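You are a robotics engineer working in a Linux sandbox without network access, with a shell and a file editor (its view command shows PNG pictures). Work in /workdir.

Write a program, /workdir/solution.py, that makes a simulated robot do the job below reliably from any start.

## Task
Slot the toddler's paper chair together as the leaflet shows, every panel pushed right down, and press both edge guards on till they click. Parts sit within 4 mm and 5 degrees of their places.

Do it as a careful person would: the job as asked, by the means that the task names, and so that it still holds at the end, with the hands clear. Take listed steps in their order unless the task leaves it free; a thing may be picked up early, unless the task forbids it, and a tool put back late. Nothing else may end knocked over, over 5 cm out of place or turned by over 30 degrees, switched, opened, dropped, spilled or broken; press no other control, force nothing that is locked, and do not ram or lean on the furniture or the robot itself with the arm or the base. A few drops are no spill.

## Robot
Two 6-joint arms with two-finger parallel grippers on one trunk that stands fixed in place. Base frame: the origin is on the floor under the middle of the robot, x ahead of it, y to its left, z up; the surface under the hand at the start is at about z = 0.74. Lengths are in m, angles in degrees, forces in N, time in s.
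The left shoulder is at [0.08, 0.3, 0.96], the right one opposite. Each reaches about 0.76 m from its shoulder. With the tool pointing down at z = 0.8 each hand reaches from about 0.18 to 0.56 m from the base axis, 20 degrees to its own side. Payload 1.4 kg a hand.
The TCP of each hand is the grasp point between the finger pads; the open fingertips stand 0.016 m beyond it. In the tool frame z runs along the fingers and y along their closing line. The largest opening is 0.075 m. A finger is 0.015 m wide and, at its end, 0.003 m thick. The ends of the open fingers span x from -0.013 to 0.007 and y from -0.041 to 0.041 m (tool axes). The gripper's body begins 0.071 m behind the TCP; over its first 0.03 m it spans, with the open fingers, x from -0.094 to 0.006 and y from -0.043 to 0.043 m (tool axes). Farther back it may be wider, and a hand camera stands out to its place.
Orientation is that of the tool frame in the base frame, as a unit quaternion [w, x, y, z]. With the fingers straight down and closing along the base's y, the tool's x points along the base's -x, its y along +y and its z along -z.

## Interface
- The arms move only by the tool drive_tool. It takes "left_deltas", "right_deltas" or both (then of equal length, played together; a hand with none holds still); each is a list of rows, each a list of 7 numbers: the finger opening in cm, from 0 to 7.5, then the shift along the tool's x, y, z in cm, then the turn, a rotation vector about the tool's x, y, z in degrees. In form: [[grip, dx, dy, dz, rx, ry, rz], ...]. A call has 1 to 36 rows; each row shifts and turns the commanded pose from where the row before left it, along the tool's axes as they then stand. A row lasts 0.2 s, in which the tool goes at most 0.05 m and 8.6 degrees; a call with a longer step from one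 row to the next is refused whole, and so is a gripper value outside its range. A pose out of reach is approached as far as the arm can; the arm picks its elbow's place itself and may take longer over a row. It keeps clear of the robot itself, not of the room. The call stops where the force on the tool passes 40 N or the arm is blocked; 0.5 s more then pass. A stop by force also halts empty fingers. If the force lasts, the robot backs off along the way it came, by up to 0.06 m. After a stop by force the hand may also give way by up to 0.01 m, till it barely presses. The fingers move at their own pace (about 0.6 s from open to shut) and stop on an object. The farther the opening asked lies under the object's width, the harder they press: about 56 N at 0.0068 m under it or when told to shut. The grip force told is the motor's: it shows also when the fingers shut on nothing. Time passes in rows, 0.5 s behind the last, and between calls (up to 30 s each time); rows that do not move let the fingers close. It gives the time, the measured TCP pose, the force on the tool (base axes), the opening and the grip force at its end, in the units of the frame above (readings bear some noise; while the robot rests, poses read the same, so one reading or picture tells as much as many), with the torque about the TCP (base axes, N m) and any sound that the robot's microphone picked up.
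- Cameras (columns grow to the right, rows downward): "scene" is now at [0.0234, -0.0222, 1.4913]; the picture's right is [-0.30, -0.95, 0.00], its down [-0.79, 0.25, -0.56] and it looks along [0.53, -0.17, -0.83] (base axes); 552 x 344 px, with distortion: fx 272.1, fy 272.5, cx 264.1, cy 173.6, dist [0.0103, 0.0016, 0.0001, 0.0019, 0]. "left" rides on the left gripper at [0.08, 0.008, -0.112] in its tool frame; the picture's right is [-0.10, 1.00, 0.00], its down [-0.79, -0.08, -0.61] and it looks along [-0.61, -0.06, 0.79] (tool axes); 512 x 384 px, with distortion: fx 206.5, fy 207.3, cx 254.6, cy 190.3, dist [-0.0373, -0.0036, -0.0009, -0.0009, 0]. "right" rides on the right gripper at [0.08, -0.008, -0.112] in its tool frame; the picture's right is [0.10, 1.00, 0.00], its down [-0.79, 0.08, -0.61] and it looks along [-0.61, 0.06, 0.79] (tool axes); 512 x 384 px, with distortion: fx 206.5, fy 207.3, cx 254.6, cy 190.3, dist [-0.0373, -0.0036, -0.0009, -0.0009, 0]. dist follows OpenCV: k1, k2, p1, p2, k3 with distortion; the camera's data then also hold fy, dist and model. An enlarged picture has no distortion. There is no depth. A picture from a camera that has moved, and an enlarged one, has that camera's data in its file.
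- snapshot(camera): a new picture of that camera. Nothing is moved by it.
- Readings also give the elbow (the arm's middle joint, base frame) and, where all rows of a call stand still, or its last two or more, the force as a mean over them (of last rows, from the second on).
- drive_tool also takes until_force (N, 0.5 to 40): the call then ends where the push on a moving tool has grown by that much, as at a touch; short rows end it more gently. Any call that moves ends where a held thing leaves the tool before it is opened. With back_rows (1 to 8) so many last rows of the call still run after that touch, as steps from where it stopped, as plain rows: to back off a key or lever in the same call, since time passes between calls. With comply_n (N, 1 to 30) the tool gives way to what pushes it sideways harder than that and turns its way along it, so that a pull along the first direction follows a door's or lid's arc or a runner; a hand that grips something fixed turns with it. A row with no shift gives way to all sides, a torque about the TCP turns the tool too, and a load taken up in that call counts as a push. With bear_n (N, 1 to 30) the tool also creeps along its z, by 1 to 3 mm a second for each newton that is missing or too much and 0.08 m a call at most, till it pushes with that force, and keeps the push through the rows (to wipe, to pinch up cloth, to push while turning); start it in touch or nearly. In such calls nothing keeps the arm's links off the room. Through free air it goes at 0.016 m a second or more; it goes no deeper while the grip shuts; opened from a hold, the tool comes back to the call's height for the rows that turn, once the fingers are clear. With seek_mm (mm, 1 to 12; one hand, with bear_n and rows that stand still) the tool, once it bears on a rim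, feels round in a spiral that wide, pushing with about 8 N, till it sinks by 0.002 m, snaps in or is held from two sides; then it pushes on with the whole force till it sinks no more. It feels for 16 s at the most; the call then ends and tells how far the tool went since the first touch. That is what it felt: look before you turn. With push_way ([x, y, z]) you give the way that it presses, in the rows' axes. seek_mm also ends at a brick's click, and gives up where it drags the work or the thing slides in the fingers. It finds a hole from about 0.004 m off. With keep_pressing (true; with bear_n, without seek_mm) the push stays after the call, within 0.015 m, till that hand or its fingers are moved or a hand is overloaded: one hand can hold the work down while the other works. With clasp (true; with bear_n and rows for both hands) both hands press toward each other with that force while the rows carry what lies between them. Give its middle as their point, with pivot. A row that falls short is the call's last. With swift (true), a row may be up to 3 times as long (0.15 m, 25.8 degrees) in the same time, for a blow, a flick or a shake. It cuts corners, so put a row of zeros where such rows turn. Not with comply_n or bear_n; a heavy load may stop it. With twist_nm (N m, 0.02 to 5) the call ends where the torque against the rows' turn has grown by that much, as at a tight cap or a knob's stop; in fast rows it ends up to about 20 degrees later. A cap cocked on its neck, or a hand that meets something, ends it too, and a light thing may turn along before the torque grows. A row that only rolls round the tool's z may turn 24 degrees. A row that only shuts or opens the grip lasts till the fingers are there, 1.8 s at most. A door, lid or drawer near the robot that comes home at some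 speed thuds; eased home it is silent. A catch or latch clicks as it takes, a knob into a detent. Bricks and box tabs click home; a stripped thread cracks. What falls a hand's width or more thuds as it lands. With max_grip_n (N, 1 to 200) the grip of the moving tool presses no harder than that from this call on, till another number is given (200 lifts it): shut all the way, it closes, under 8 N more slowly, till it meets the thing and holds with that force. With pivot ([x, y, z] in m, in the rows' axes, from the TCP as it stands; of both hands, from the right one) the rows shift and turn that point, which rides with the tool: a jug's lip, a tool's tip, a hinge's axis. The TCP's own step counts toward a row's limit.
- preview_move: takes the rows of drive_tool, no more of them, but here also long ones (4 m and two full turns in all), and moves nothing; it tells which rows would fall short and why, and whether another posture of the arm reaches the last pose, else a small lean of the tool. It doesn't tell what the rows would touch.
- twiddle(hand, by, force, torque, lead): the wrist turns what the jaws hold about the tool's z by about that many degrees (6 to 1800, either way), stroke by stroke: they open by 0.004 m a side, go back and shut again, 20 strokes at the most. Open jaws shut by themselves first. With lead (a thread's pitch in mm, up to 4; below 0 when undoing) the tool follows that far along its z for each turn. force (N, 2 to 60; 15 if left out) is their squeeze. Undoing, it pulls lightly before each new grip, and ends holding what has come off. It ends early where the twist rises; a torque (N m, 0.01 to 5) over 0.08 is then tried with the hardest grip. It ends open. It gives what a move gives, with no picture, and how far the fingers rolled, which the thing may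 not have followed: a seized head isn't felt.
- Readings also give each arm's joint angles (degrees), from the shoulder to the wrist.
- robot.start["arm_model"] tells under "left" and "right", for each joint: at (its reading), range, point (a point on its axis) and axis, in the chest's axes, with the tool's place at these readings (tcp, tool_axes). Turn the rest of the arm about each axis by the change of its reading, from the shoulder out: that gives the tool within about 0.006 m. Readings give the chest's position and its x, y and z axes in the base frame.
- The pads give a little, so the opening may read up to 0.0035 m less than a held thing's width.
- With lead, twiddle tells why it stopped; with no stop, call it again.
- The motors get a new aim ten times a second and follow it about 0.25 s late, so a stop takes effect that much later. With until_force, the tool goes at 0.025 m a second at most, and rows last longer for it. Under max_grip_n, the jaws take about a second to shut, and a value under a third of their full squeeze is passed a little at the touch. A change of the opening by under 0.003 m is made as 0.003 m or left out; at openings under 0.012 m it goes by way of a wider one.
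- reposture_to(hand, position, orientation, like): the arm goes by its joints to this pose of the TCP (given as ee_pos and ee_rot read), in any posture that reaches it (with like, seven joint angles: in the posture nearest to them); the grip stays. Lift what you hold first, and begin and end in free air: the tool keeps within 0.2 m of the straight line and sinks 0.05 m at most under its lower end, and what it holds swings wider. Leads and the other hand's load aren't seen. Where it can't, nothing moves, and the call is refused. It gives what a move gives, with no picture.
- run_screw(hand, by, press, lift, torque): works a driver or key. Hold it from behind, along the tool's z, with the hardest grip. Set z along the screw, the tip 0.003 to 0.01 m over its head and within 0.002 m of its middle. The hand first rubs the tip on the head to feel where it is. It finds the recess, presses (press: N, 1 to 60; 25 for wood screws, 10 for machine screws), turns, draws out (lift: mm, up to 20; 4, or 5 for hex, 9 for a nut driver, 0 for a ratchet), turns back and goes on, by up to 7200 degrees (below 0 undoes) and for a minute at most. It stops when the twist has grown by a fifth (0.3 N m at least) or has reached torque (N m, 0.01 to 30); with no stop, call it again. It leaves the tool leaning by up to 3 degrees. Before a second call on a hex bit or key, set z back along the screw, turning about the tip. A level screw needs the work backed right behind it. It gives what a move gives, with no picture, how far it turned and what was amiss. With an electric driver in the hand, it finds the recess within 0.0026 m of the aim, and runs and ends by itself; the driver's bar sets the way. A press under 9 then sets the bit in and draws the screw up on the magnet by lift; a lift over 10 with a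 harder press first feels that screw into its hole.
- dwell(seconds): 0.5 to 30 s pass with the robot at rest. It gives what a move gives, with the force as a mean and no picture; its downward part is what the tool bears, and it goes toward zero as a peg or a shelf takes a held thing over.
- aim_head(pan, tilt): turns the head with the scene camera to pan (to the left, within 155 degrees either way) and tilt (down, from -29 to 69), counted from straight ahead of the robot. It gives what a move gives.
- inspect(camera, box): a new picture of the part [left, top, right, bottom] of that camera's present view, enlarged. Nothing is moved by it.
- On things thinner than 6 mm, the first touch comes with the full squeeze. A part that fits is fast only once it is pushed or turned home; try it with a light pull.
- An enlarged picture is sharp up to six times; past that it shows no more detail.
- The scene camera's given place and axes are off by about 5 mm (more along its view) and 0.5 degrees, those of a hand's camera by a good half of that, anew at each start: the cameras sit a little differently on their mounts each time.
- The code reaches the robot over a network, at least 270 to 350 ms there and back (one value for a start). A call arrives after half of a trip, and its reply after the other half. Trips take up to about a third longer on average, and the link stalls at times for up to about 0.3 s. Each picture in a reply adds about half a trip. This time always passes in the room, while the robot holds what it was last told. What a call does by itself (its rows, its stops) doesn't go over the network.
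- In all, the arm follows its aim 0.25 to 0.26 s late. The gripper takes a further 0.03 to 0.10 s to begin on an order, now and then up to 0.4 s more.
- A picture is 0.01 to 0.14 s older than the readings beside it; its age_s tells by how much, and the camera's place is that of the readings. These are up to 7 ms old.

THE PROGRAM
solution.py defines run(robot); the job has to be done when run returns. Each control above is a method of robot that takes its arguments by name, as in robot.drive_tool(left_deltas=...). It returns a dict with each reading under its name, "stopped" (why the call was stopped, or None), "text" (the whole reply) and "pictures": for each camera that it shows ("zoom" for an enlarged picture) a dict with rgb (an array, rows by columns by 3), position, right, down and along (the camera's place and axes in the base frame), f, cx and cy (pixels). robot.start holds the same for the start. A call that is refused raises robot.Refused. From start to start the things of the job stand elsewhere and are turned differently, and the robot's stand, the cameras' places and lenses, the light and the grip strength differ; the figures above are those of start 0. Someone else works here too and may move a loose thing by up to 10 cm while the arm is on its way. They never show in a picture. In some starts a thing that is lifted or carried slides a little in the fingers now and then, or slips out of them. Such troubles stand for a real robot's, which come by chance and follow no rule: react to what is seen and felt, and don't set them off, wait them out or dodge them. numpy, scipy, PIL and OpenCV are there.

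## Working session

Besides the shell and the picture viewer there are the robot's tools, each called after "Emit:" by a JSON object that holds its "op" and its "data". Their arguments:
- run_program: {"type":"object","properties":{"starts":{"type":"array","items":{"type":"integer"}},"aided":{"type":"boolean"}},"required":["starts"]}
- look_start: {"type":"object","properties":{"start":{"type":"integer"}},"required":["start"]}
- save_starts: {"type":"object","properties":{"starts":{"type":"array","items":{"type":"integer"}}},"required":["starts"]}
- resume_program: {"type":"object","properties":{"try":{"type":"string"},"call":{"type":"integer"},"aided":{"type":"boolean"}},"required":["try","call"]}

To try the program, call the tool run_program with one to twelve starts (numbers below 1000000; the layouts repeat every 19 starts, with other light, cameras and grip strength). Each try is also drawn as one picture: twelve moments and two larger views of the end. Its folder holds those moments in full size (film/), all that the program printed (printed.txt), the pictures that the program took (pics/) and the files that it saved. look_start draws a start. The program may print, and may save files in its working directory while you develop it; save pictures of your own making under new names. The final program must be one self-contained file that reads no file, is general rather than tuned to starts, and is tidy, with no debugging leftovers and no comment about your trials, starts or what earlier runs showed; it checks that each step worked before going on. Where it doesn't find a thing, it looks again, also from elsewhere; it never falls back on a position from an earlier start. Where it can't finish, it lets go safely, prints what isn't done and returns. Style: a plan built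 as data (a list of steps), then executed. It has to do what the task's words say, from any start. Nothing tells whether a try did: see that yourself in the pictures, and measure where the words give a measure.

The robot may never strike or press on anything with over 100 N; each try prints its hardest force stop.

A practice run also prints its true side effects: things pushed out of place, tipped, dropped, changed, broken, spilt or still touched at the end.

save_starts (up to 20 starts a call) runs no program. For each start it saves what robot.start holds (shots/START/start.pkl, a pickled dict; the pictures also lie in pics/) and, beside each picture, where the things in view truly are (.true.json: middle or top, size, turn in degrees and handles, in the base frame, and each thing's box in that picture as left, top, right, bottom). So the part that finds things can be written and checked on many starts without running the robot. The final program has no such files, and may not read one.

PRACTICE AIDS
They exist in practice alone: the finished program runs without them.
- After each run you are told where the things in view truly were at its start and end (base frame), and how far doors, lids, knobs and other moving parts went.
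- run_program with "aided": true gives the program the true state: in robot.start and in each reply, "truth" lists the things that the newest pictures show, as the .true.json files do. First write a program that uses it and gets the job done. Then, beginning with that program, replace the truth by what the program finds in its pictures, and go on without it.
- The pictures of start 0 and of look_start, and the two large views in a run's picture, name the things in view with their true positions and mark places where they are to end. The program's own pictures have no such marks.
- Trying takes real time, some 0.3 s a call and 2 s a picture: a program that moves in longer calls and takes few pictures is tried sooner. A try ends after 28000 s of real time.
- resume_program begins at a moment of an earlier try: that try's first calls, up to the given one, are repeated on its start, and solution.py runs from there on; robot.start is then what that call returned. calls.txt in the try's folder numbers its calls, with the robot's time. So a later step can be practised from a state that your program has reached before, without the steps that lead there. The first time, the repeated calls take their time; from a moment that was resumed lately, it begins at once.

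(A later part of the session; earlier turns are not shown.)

View /workdir/runs/017_start91/film.png

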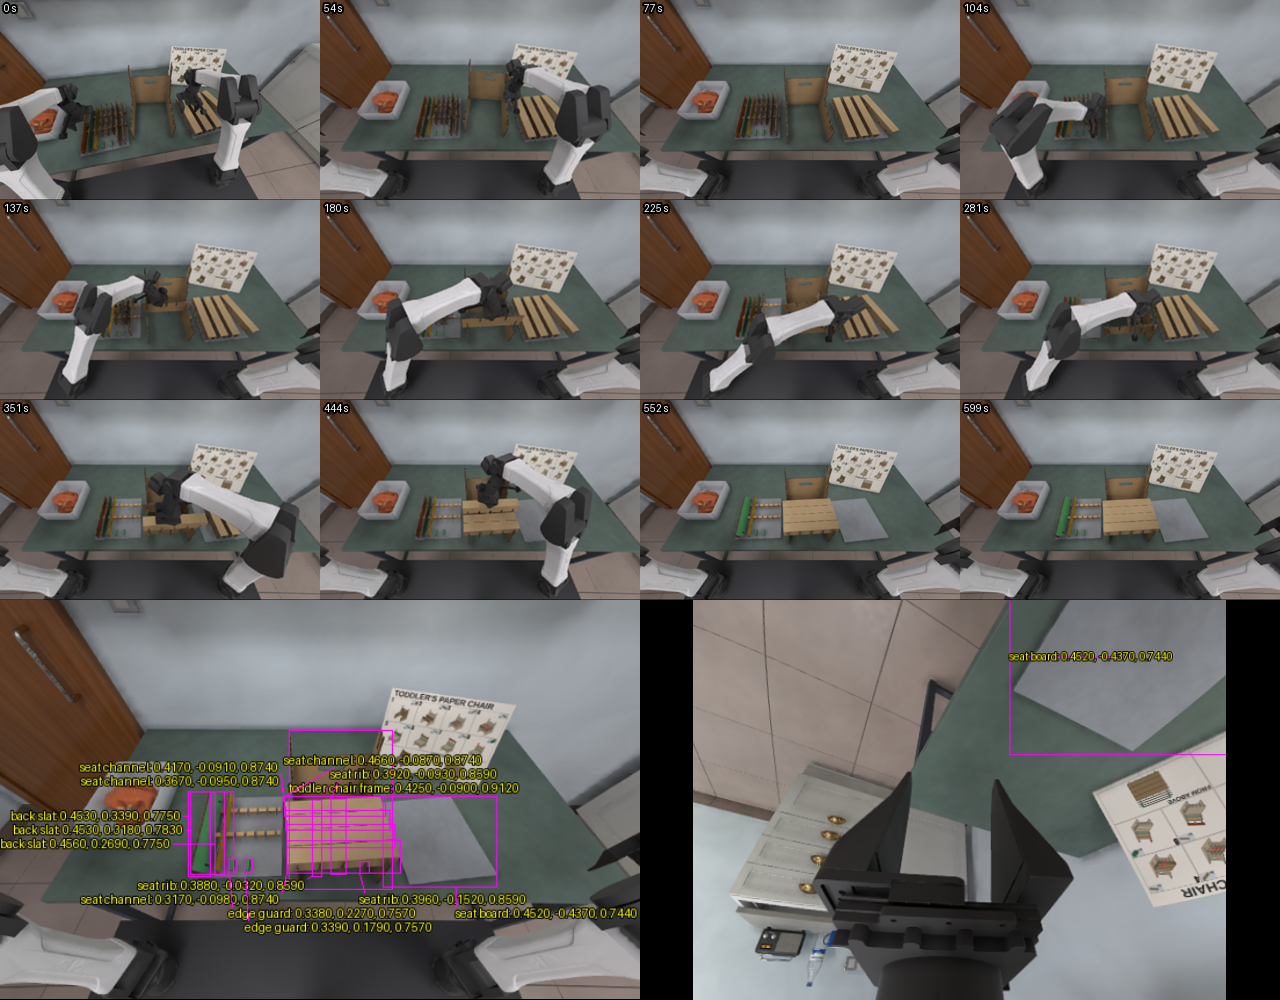

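```bash
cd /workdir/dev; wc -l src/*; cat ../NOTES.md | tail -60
```

```text
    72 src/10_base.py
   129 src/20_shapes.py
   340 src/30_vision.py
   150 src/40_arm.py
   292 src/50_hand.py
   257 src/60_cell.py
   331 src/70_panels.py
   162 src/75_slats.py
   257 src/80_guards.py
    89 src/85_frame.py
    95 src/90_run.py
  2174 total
```

```bash
cd /workdir/dev; cat src/10_base.py src/20_shapes.py
```

```text
"""Slots the toddler's paper chair together and presses its two edge guards on.

Every part is found by fitting its outline to pictures of the head and hand cameras.
The same fit tells where a hand and what it holds truly are, and steers them.
"""
import collections
import contextlib
import itertools

import cv2
import numpy as np
from scipy.spatial.transform import Rotation

cv2.setNumThreads(1)

MM = 0.001
DEG = np.pi / 180
X, Y, Z = np.eye(3)


# ---------------------------------------------------------------- poses

def pose(turn=None, at=None):
    """A 4 x 4 pose from a rotation (matrix or vector) and a position."""
    T = np.eye(4)
    if turn is not None:
        turn = np.asarray(turn, float)
        T[:3, :3] = turn if turn.ndim == 2 else cv2.Rodrigues(turn)[0]
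    if at is not None:
        T[:3, 3] = at
    return T


def shift(at):
    return pose(None, at)


def inverse(T):
    return pose(T[:3, :3].T, -T[:3, :3].T @ T[:3, 3])


def apply(T, points):
    return np.asarray(points) @ T[:3, :3].T + T[:3, 3]


def turn_of(T):
    return Rotation.from_matrix(T[:3, :3]).as_rotvec()


def twist(A, B):
    """Shift and turn that lead from pose A to pose B, in the axes of A."""
    D = inverse(A) @ B
    return np.r_[D[:3, 3], turn_of(D)]


def moved(T, step):
    return T @ pose(step[3:], step[:3])


def heading(T):
    return np.arctan2(T[1, 0], T[0, 0])


def unit(v):
    return v / np.maximum(np.linalg.norm(v, axis=-1, keepdims=True), 1e-12)


def spread(shift_mm, turn_deg):
    """Standard deviations of a pose, each given once or per axis."""
    return np.r_[np.broadcast_to(shift_mm, 3) * MM, np.broadcast_to(turn_deg, 3) * DEG]


# ---------------------------------------------------------------- shapes (given in mm)

class Shape:
    """Solid boxes, and short pieces of the edges that a camera may see."""

    def __init__(self, boxes, edges=(), piece=9.0, skin=4.0):
        self.skin = skin * MM  # how deep within the boxes an edge may lie
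        self.boxes = np.array(boxes, float).reshape(-1, 3, 2).transpose(0, 2, 1) * MM
        self.hull = np.array([self.boxes[:, 0].min(0), self.boxes[:, 1].max(0)])
        self.corners = np.array(list(itertools.product(*self.hull.T)))
        random, sizes = np.random.default_rng(0), self.boxes[:, 1] - self.boxes[:, 0]
        which = random.choice(len(sizes), 48, p=sizes.prod(1) / sizes.prod(1).sum())
        self.inside = self.boxes[which, 0] + sizes[which] * random.uniform(0.1, 0.9, (48, 3))
        lines = [np.linspace(a, b, int((b - a) / 0.018) + 2) for a, b in self.hull.T + [2 * MM, -2 * MM]]
        self.balls = np.array([(*p, 2 * MM) for p in itertools.product(*lines)
                               if any(v in (line[0], line[-1]) for v, line in zip(p, lines))])
        pieces = []
        for a, b, face1, face2 in edges:
            count = max(1, round(np.linalg.norm(b - a) / piece))
            pieces += [(a + (b - a) * (k + 0.5) / count, 0.42 * (b - a) / count, face1, face2) for k in range(count)]
        pieces = np.array(pieces, float).reshape(-1, 4, 3)
        self.middle, self.half, self.faces = pieces[:, 0] * MM, pieces[:, 1] * MM, pieces[:, 2:]
        self.at_end = (abs(self.middle[:, 0]) > self.hull[1, 0] - 4 * MM) & (abs(unit(self.half)[:, 0]) < 0.8)


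def slotted(x0, x1, z, slots=()):
    """The corners of a level rim; each slot is (middle, width, height of its end)."""
    rim = [(x0, z)]
    for x, width, end in slots:
        rim += [(x - width / 2, z), (x - width / 2, end), (x + width / 2, end), (x + width / 2, z)]
    return rim + [(x1, z)]


def board(top, bottom, middle=0.0, axes=(X, Y, Z), thick=6.0, chamfer=3.0, rims=None):
    """Boxes and edges of a board cut along two rims; rims limits its edges to a range of heights."""
    along, across, up = axes
    boxes, edges, outline = [], [], []
    cuts = sorted({x for x, _ in top + bottom})
    for a, b in zip(cuts, cuts[1:]):
        low, high = ([z for x, z in rim if x <= a][-1] for rim in (bottom, top))
        ends = [along * a + across * (middle - thick / 2) + up * low, along * b + across * (middle + thick / 2) + up * high]
        boxes.append(np.sort(ends, axis=0).T)
    corners = np.array(top + bottom[::-1], float)
    for before, corner, after in zip(np.roll(corners, 1, 0), corners, np.roll(corners, -1, 0)):
        into, out = unit(corner - before), unit(after - corner)
        convex = into[0] * out[1] < into[1] * out[0]
        outline += [corner - chamfer * into, corner + chamfer * out] if convex and chamfer else [corner]
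    points = np.array(outline) @ [along, up] + across * middle
    ways = unit(np.roll(outline, -1, 0) - outline)
    normals = np.c_[-ways[:, 1], ways[:, 0]] @ [along, up]
    side = across * thick / 2
    for k, (a, b) in enumerate(zip(points, np.roll(points, -1, 0))):
        if rims and max(a @ up, b @ up) > rims:
            continue
        edges.append((a - side, a + side, normals[k - 1], normals[k]))
        if np.linalg.norm(b - a) > 4.5:
            edges += [(a + s * side, b + s * side, normals[k], s * across) for s in (-1, 1)]
    return boxes, edges


def block(x, y, z):
    return board(slotted(*x, z[1]), slotted(*x, z[0]), sum(y) / 2, thick=y[1] - y[0], chamfer=0)


def joined(*pieces, **options):
    return Shape([b for boxes, _ in pieces for b in boxes], [e for _, edges in pieces for e in edges], **options)


SEAT = 154.0
SIDE_Y = 120.0
BAR_X = (-108.5, 41.5)
RIB_Y = (-60.0, 0.0, 60.0)
CHANNEL_X = (-108.5, -58.5, -8.5, 41.5)
SLAT_X = (83.5, 105.5, 127.5)
SLAT_FOOT = (186.0, 240.0, 294.0)
POST_TOP = 344.0
PLATE = 9.0


def frame_shape():
    notch = SEAT - 25
    top = slotted(-148.5, 69.5, SEAT, [(-129.5, 8, notch), (BAR_X[0], 8, SEAT - 45), (-83.5, 16, notch),
                                       (-33.5, 16, notch), (16.5, 16, notch), (BAR_X[1], 8, SEAT - 45),
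                                       (62.5, 8, notch)])
    for x0, x1, z, x, foot in zip((69.5, 92.5, 114.5), (92.5, 114.5, 148.5), (214, 268, POST_TOP), SLAT_X, SLAT_FOOT):
        top += slotted(x0, x1, z, [(x, 8, foot)])
    sides = [board(top, slotted(-148.5, 148.5, 0), y) for y in (-SIDE_Y, SIDE_Y)]
    back = board(slotted(-117, 117, BACK_TOP), slotted(-117, 117, 0), BACK_X, (Y, X, Z), chamfer=0)
    return joined(*sides, back)


def channel_shape():
    foot = slotted(-146, 146, -26.5, [(x, 8, -4.5) for x in range(-120, 121, 60)])
    legs = [board(slotted(-146, 146, 26.5), foot, y, rims=20) for y in (-21, 21)]
    top = block((-146, 146), (-24, 24), (20.5, 26.5))
    upper = [e for e in top[1] if min(e[0][2], e[1][2]) > 26]
    ends = [(np.array([x, y, -23.5]), np.array([x, y, 26.5]), np.sign(x) * X, np.sign(abs(y) - 21) * np.sign(y) * Y)
            for x in (-146, 146) for y in (-24, -18, 18, 24)]
    return joined(*legs, (top[0], upper + ends))


def guard_shape():
    profile = board(slotted(-6.3, 6.3, 8.3), slotted(-6.3, 6.3, -8.3, [(0, 7.2, 4.3)]), 0, (Y, X, Z), 35.6, 0)
    return joined(profile, piece=4.0, skin=0.1)


BACK_X, BACK_TOP = 143.5, 260.0
FRAME = frame_shape()
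BAR = joined(board(slotted(-146, 146, 45, [(x, 8, 10) for x in RIB_Y]),
                   slotted(-146, 146, -45, [(x, 8, 0) for x in (-SIDE_Y, SIDE_Y)])))
RIB = joined(board(slotted(-108, 108, 35, [(-96, 8, 10), (-50, 16, 10), (0, 16, 10), (50, 16, 10), (96, 8, 10)]),
                   slotted(-108, 108, -35, [(x, 8, 0) for x in (-75, 75)])))
SLAT = joined(board(slotted(-146, 146, 26), slotted(-146, 146, -26, [(x, 8, -10) for x in (-SIDE_Y, SIDE_Y)])))
CHANNEL = channel_shape()
GUARD = guard_shape()
STAND = joined(block((-155, 155), (-140, 140), (0, PLATE)),
               *(block((x - 8, x + 8), (-135, 135), (PLATE, 25)) for x in (-12, 84)))


class Body:
    """A thing at a pose; on is the body that it is slotted into, or the hand that holds it."""

    def __init__(self, name, shape, T, colour="brown", on=None):
        self.name, self.shape, self.T, self.colour, self.on = name, shape, T, colour, on

    def corners(self):
        return apply(self.T, self.shape.corners)
```

```bash
cd /workdir/dev; cat src/30_vision.py
```

```text
# ---------------------------------------------------------------- fitting outlines to pictures

DIRECTIONS = 12
COLOURS = {  # log red / green, log green / blue, and how far each may be off
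    "brown": (0.17, 0.28, 0.11, 0.14), "red": (0.58, 0.62, 0.22, 0.3), "yellow": (0.2, 1.0, 0.18, 0.35),
    "green": (-0.5, 0.37, 0.2, 0.2), "grey": (0.0, -0.03, 0.07, 0.1), "table": (-0.12, 0.07, 0.08, 0.1)}


def camera_pose(picture):
    axes = np.array([picture["right"], picture["down"], picture["along"]]).T
    return pose(Rotation.from_matrix(axes).as_matrix(), picture["position"])


class View:
    """An undistorted picture, its camera's pose and the bodies that may hide something in it."""

    def __init__(self, picture, T, covers=()):
        self.T, self.covers = T, list(covers)
        self.f, self.centre = picture["f"], np.array([picture["cx"], picture["cy"]])
        self.rgb = picture["rgb"]
        if "dist" in picture:
            lens = np.array([[self.f, 0, picture["cx"]], [0, picture["fy"], picture["cy"]], [0, 0, 1]])
            even = lens.copy()
            even[1, 1] = self.f
            self.rgb = cv2.undistort(self.rgb, lens, np.array(picture["dist"]), None, even)
        self.size = np.array(self.rgb.shape[1::-1])
        self.tones = cv2.GaussianBlur(np.log(self.rgb.astype(np.float32) + 12), (0, 0), 0.8)
        self.maps = {}

    def project(self, points):
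        local = (points - self.T[:3, 3]) @ self.T[:3, :3]
        return self.f * local[..., :2] / np.maximum(local[..., 2:], 0.01) + self.centre

    def rays(self, pixels):
        return np.c_[(np.reshape(pixels, (-1, 2)) - self.centre) / self.f, np.ones(np.size(pixels) // 2)] @ self.T[:3, :3].T

    def on_level(self, pixels, z):
        rays = self.rays(pixels)
        return self.T[:3, 3] + rays * (z - self.T[2, 3]) / rays[:, 2:]

    def box_round(self, points, most):
        """The part of the picture that shows these points, enlarged at most so many times."""
        pixels = self.project(points)
        half = self.size / 2 * np.clip(((np.ptp(pixels, axis=0) + 12) / self.size).max(), 1 / most, 1)
        middle = ((pixels.max(0) + pixels.min(0)) / 2).clip(half, self.size - half)
        return np.r_[middle - half, middle + half].astype(int).tolist()

    def holds(self, pixels, margin=3):
        return ((pixels > margin) & (pixels < self.size - 1 - margin)).all(-1)

    def colour_map(self, colour):
        if colour not in self.maps:
            warm, pale, warm_off, pale_off = COLOURS[colour]
            r, g, b = cv2.split(self.tones)
            self.maps[colour] = np.exp(-0.5 * (((r - g - warm) / warm_off) ** 2 + ((g - b - pale) / pale_off) ** 2) ** 2)
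        return self.maps[colour]

    def blank(self, colour, bodies, z):
        """Takes out of a colour's map what the bodies cover of a level."""
        pixels = np.argwhere(self.colour_map(colour) > 0.02)[:, ::-1]
        columns, rows = pixels[hidden(self.on_level(pixels, z), self.T[:3, 3], bodies)].T
        self.maps[colour][rows, columns] = 0

    def at(self, layer, points):
        pixels = np.clip(self.project(points) + 0.5, 0, self.size - 1).astype(int)
        return layer[pixels[..., 1], pixels[..., 0]]

    def colour_at(self, colour, points):
        return self.at(self.colour_map(colour), points)

    def edge_maps(self, blur):
        """For each direction, how strongly the picture shows an edge that runs that way."""
        if 0 not in self.maps:
            gx, gy = (cv2.Sobel(self.tones, cv2.CV_32F, *d, scale=1 / 8) for d in ((1, 0), (0, 1)))
            layers = []
            for angle in np.arange(DIRECTIONS) * np.pi / DIRECTIONS:
                c, s = np.cos(angle), np.sin(angle)
                line = cv2.warpAffine(np.outer(np.arange(9) == 4, np.ones(9)).astype(np.float32),
                                      cv2.getRotationMatrix2D((4, 4), -angle / DEG, 1), (9, 9))
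                step = cv2.filter2D(cv2.addWeighted(gy, c, gx, -s, 0), -1, line / line.sum())
                step = np.sqrt(cv2.transform(step * step, np.ones((1, 3))))
                layers.append(step * step / (step * step + 0.04 ** 2))
            layers = np.array(layers)
            self.maps[0] = layers - 0.7 * layers.mean(0)
        if blur not in self.maps:
            self.maps[blur] = np.array([np.pad(cv2.GaussianBlur(m, (0, 0), blur)[1:-1, 1:-1], 1) for m in self.maps[0]])
        return self.maps[blur]

    def profiles(self, pixels, halves, reach):
        """Edge strength across each piece of edge, in half pixels from -reach to reach."""
        normals = unit(halves) @ [[0, 1], [-1, 0]]
        steps = np.arange(-reach - 1.5, reach + 1.6, 0.5)
        grid = (pixels[:, None, None] + normals[:, None, None] * steps[:, None, None]
                + halves[:, None, None] * np.linspace(-1, 1, 7)[:, None])
        grid = grid.reshape(len(pixels), -1, 2).astype(np.float32)
        strips = cv2.remap(self.tones, grid, None, cv2.INTER_LINEAR, borderMode=cv2.BORDER_REPLICATE)
        strips = strips.reshape(len(pixels), len(steps), 7, 3)
        tone = np.concatenate([strips.mean(2), 1.5 * strips[..., 0].std(2)[..., None]], axis=2)
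        return normals, np.linalg.norm(tone[:, 4:] - tone[:, :-4], axis=2) / 2


class Freedom:
    """Bodies and cameras that may have moved together, about a pivot pose, by about sigma."""

    def __init__(self, members, pivot, sigma):
        self.members, self.pivot, self.sigma = list(members), pose(turn_of(pivot), pivot[:3, 3]), sigma
        self.gone, self.home = np.zeros(6), self.pivot

    def move_to(self, pivot):
        self.move(twist(self.pivot, pivot))
        self.gone = twist(self.home, self.pivot)

    def move(self, step):
        motion = moved(self.pivot, step) @ inverse(self.pivot)
        for member in self.members:
            member.T = motion @ member.T
        self.pivot = moved(self.pivot, step)
        self.gone += step

    def sign(self, body, view):
        return (body in self.members) - (view in self.members)


def hidden(points, eye, bodies):
    """Which points have a box of one of the bodies between them and the eye."""
    result = np.zeros(len(points), bool)

    def crosses(start, ray, length, boxes):
        near, far = np.full((len(start), len(boxes)), body.shape.skin), length[:, None]
        for k in range(3):
            a, b = ((boxes[:, end, k] - start[:, k, None]) / ray[:, k, None] for end in (0, 1))
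            near, far = np.maximum(near, np.minimum(a, b)), np.minimum(far, np.maximum(a, b))
        return (near < far).any(1)

    for body in dict.fromkeys(bodies):
        local = inverse(body.T)
        start = apply(local, points)
        ray = apply(local, eye) - start
        length = np.linalg.norm(ray, axis=1)
        ray = ray / length[:, None] + 1e-9
        near = np.flatnonzero(~result & crosses(start, ray, length, body.shape.hull[None]))
        result[near] = crosses(start[near], ray[near], length[near], body.shape.boxes + [[0.2 * MM], [-0.2 * MM]])
    return result


def seen_edges(view, body, bodies, margin=3):
    """Indices of the body's pieces of edge that the view should show."""
    shape, eye = body.shape, view.T[:3, 3]
    points = apply(body.T, shape.middle)
    pixels = view.project(points)
    toward = unit(apply(inverse(body.T), eye) - shape.middle)
    facing = (shape.faces * toward[:, None]).sum(2).max(1) > 0.02
    ahead = (points - eye) @ view.T[:3, 2] > 0.03
    long = np.linalg.norm(view.project(apply(body.T, shape.middle + shape.half)) - pixels, axis=1) > 0.7
    index = np.flatnonzero(facing & ahead & long & view.holds(pixels, margin))
    return index[~hidden(points[index], eye, list(bodies) + view.covers)]


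def edge_score(view, points, angles, blur):
    """Mean edge strength under candidate sets of points (candidates, points, 3)."""
    pixels = np.clip(view.project(points) + 0.5, 0, view.size - 1).astype(int)
    layer = np.round(angles * DIRECTIONS / np.pi).astype(int) % DIRECTIONS
    return view.edge_maps(blur)[layer, pixels[..., 1], pixels[..., 0]].mean(-1)


def search(freedom, views, bodies, others=(), tries=1500):
    """Moves one freedom to where its edges best meet those of the pictures, within about 3 sigma."""
    random = np.random.default_rng(0)
    groups = []
    for view in views:
        parts = [(freedom.sign(b, view), b, seen_edges(view, b, [*bodies, *others]))
                 for b in bodies if freedom.sign(b, view)]
        if sum(len(index) for *_, index in parts) < 12:
            continue
        points = np.vstack([apply(b.T, b.shape.middle[index]) for _, b, index in parts])
        tips = np.vstack([apply(b.T, (b.shape.middle + b.shape.half)[index]) for _, b, index in parts])
        way = view.project(tips) - view.project(points)
        angles = np.arctan2(way[:, 1], way[:, 0]) % np.pi
        alike = np.cos(2 * (angles[:, None] - angles[None, ::4])) > 0.8
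        rarity = 1 / np.sqrt(1 + alike.sum(1))
        pick = random.choice(len(points), min(220, len(points)), replace=False, p=rarity / rarity.sum())
        groups.append((view, parts[0][0], apply(inverse(freedom.pivot), points[pick]), angles[pick]))
    if not groups:
        return

    def score(steps, blur):
        turns = Rotation.from_rotvec(steps[:, 3:]).as_matrix()
        total = -0.004 * (((steps + freedom.gone) / freedom.sigma) ** 2).sum(1)
        for view, sign, points, angles in groups:
            if sign > 0:
                points = points @ turns.transpose(0, 2, 1) + steps[:, None, :3]
            else:
                points = (points - steps[:, None, :3]) @ turns
            total += edge_score(view, apply(freedom.pivot, points), angles, blur) * min(1, len(angles) / 120)
        return total

    steps = random.normal(size=(tries, 6)) * freedom.sigma - freedom.gone
    steps[0] = 0
    for blur, keep, scatter in ((4, 60, 0.4), (4, 40, 0.25), (2, 25, 0.15), (2, 15, 0.08), (1, 8, 0.04)):
        best = steps[np.argsort(-score(steps, blur))[:keep]]
        children = best[random.integers(keep, size=tries // 3)]
        mixed = (best[random.integers(keep, size=len(children))] - best[random.integers(keep, size=len(children))])
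        steps = np.vstack([best, children + random.normal(size=children.shape) * freedom.sigma * scatter * 0.5
                           + mixed * random.random((len(children), 1)) * 0.6])
    freedom.move(steps[score(steps, 1).argmax()])


def refine(freedoms, views, bodies, others=(), reaches=(5, 4, 3, 2, 2, 2)):
    """Least squares on the nearest edges. Returns the freedoms' covariances."""
    sigma = np.concatenate([f.sigma for f in freedoms])
    everything = [*bodies, *others]
    for k, reach in enumerate(reaches):
        if k in (0, 3):
            seen = [(view, body, seen_edges(view, body, everything)) for view in views for body in bodies
                    if any(f.sign(body, view) for f in freedoms)]
        normal = np.diag(sigma ** -2.0)
        right = -np.concatenate([f.gone for f in freedoms]) / sigma ** 2
        for view, body, index in seen:
            if not len(index):
                continue
            points, normals, offsets, weights = edge_offsets(view, body, index, reach)
            local = (points - view.T[:3, 3]) @ view.T[:3, :3]
            slope = np.c_[normals, -(normals * local[:, :2]).sum(1) / local[:, 2]] * view.f / local[:, 2:]
            slope = slope @ view.T[:3, :3].T
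            rows = np.hstack([f.sign(body, view) * np.hstack([slope @ f.pivot[:3, :3], np.cross(
                points - f.pivot[:3, 3], slope) @ f.pivot[:3, :3]]) for f in freedoms])
            weights = weights / (1 + (offsets / (0.35 * reach)) ** 2) / 1.2 ** 2
            normal += rows.T @ (rows * weights[:, None])
            right += rows.T @ (offsets * weights)
        step = np.linalg.solve(normal, right)
        for k, freedom in enumerate(freedoms):
            freedom.move(step[6 * k:6 * k + 6])
    return np.sqrt(np.diag(np.linalg.inv(normal))).reshape(-1, 6)


def edge_offsets(view, body, index, reach):
    """For pieces of edge: where they are, their normals in the picture, how far off the picture's edge is, its weight."""
    points = apply(body.T, body.shape.middle[index])
    pixels = view.project(points)
    halves = view.project(apply(body.T, (body.shape.middle + body.shape.half)[index])) - pixels
    normals, strength = view.profiles(pixels, halves, reach)
    before, here, after = strength[:, :-2], strength[:, 1:-1], strength[:, 2:]
    steps = np.arange(-reach, reach + 0.1, 0.5)
    clear = here ** 2 / (here ** 2 + 0.04 ** 2) * ((here > before) & (here >= after) & (here > 0.015))
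    rows, best = np.arange(len(index)), (clear * np.sqrt(here) * np.exp(-(steps / reach) ** 2)).argmax(1)
    before, here, after = before[rows, best], here[rows, best], after[rows, best]
    offsets = steps[best] + 0.25 * (after - before) / np.maximum(2 * here - before - after, 1e-6) * (clear[rows, best] > 0)
    return points, normals, offsets, clear[rows, best]


def agreement(views, bodies, others, ends_only=False):
    """The share of the bodies' visible edges that the pictures show in their place, and their number."""
    hits = []
    for view, body in itertools.product(views, bodies):
        index = seen_edges(view, body, [body, *(b for b in others if b is not body)])
        index = index[body.shape.at_end[index]] if ends_only else index
        if len(index):
            _, _, offsets, weights = edge_offsets(view, body, index, 3)
            hits += list((abs(offsets) < 1.1) & (weights > 0.25))
    return (np.mean(hits) if hits else 0.0), len(hits)


def match(freedom, views, bodies, others, widths, enough):
    """Fits one freedom, searching ever more widely till enough of the edges agree. Returns their share.

    A wider search has to do clearly better to be believed.
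    """
    best, sigma = None, freedom.sigma
    for width in widths:
        freedom.move_to(freedom.home)
        freedom.sigma = sigma * width
        if width >= 1:
            search(freedom, views, bodies, others, int(1500 * width))
        refine([freedom], views, bodies, others, (3, 2, 2))
        share, count = agreement(views, bodies, [*bodies, *others])
        if best is None or share > best[0] + 0.05 + 3 / max(count, 1):
            best = share, freedom.pivot, freedom.sigma
        if best[0] >= enough:
            break
    freedom.move_to(best[1])
    freedom.sigma = best[2]
    return best[0]


def slide(view, body, others, most=0.015, step=0.5 * MM):
    """Moves a painted board along its length to where its ends and notches best bound the paint in a picture."""
    (low, high), boxes, eye = body.shape.hull, body.shape.boxes, view.T[:3, 3]
    face = np.sign(apply(inverse(body.T), eye)[1]) * high[1]
    grid = np.array([(x, face, z) for z in np.arange(low[2] + 3 * MM, high[2] - 2 * MM, 2 * MM)
                     for x in np.arange(low[0] - most, high[0] + most, step)])
    inside = ((grid[:, None] >= boxes[:, 0]) & (grid[:, None] <= boxes[:, 1]))[..., ::2].all(2).any(1)
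    points = apply(body.T, grid)
    shown = view.holds(view.project(points)) & ~hidden(points, eye, [b for b in others if b is not body] + view.covers)
    if (shown & inside).any():
        hues = np.diff(view.at(view.tones, points))
        unlike = np.linalg.norm(hues - np.median(hues[shown & inside], axis=0), axis=1)
        votes = np.clip((0.24 - unlike) / 0.1, -1, 1) * shown
        count = int(most / step)
        best = max(range(-count, count + 1), key=lambda k: np.roll(inside, k) @ votes - 0.03 * k * k)
        body.T = body.T @ shift(X * best * step)


def sweep(view, bodies, xs, ys, yaws, others=(), plain=None):
    """Yields distinct upright poses on a grid for the first body, with the rest riding on it, the likeliest first.

    They are clear of the others; plain gives points on the body that should all look equally bright.
    """
    home = [b.T for b in bodies]
    rides = [inverse(home[0]) @ T for T in home]
    places = np.array(list(itertools.product(xs, ys, [home[0][2, 3]])))
    middle = places.mean(0)
    random, scores = np.random.default_rng(0), []
    for yaw in yaws:
        for body, ride in zip(bodies, rides):
            body.T = pose(Z * yaw, middle) @ ride
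        seen = [(b, seen_edges(view, b, bodies, margin=-1000)) for b in bodies]
        points = np.vstack([apply(b.T, b.shape.middle[index]) for b, index in seen])
        way = view.project(np.vstack([apply(b.T, (b.shape.middle + b.shape.half)[index]) for b, index in seen]))
        way -= view.project(points)
        pick = random.permutation(len(points))[:160]
        offsets = (places - middle)[:, None]
        colour = np.mean([view.colour_at(b.colour, apply(b.T, b.shape.inside[:max(8, 48 // len(bodies))]) + offsets).mean(1)
                          for b in bodies], axis=0)
        score, likely = 0.3 * colour, colour > 0.5 * colour.max()
        score[likely] += edge_score(view, points[pick] + offsets[likely], np.arctan2(*way[pick].T[::-1]), 2)
        if plain is not None:
            score[likely] -= view.at(view.tones[..., 1], apply(bodies[0].T, plain) + offsets[likely]).std(1)
        scores.append(score)
    for body, T in zip(bodies, home):
        body.T = T
    found = []
    for k in np.argsort(-np.ravel(scores))[:4000]:
        T = pose(Z * yaws[k // len(places)], places[k % len(places)])
        inside = apply(T, bodies[0].shape.inside)[None]
        distinct = all((abs(twist(T, other)[[0, 1, 5]]) > [0.06, 0.018, 0.15]).any() for other in found)
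        if distinct and clearance(inside, np.zeros(inside.shape[1]), others)[0] > 0:
            found.append(T)
            yield T
```

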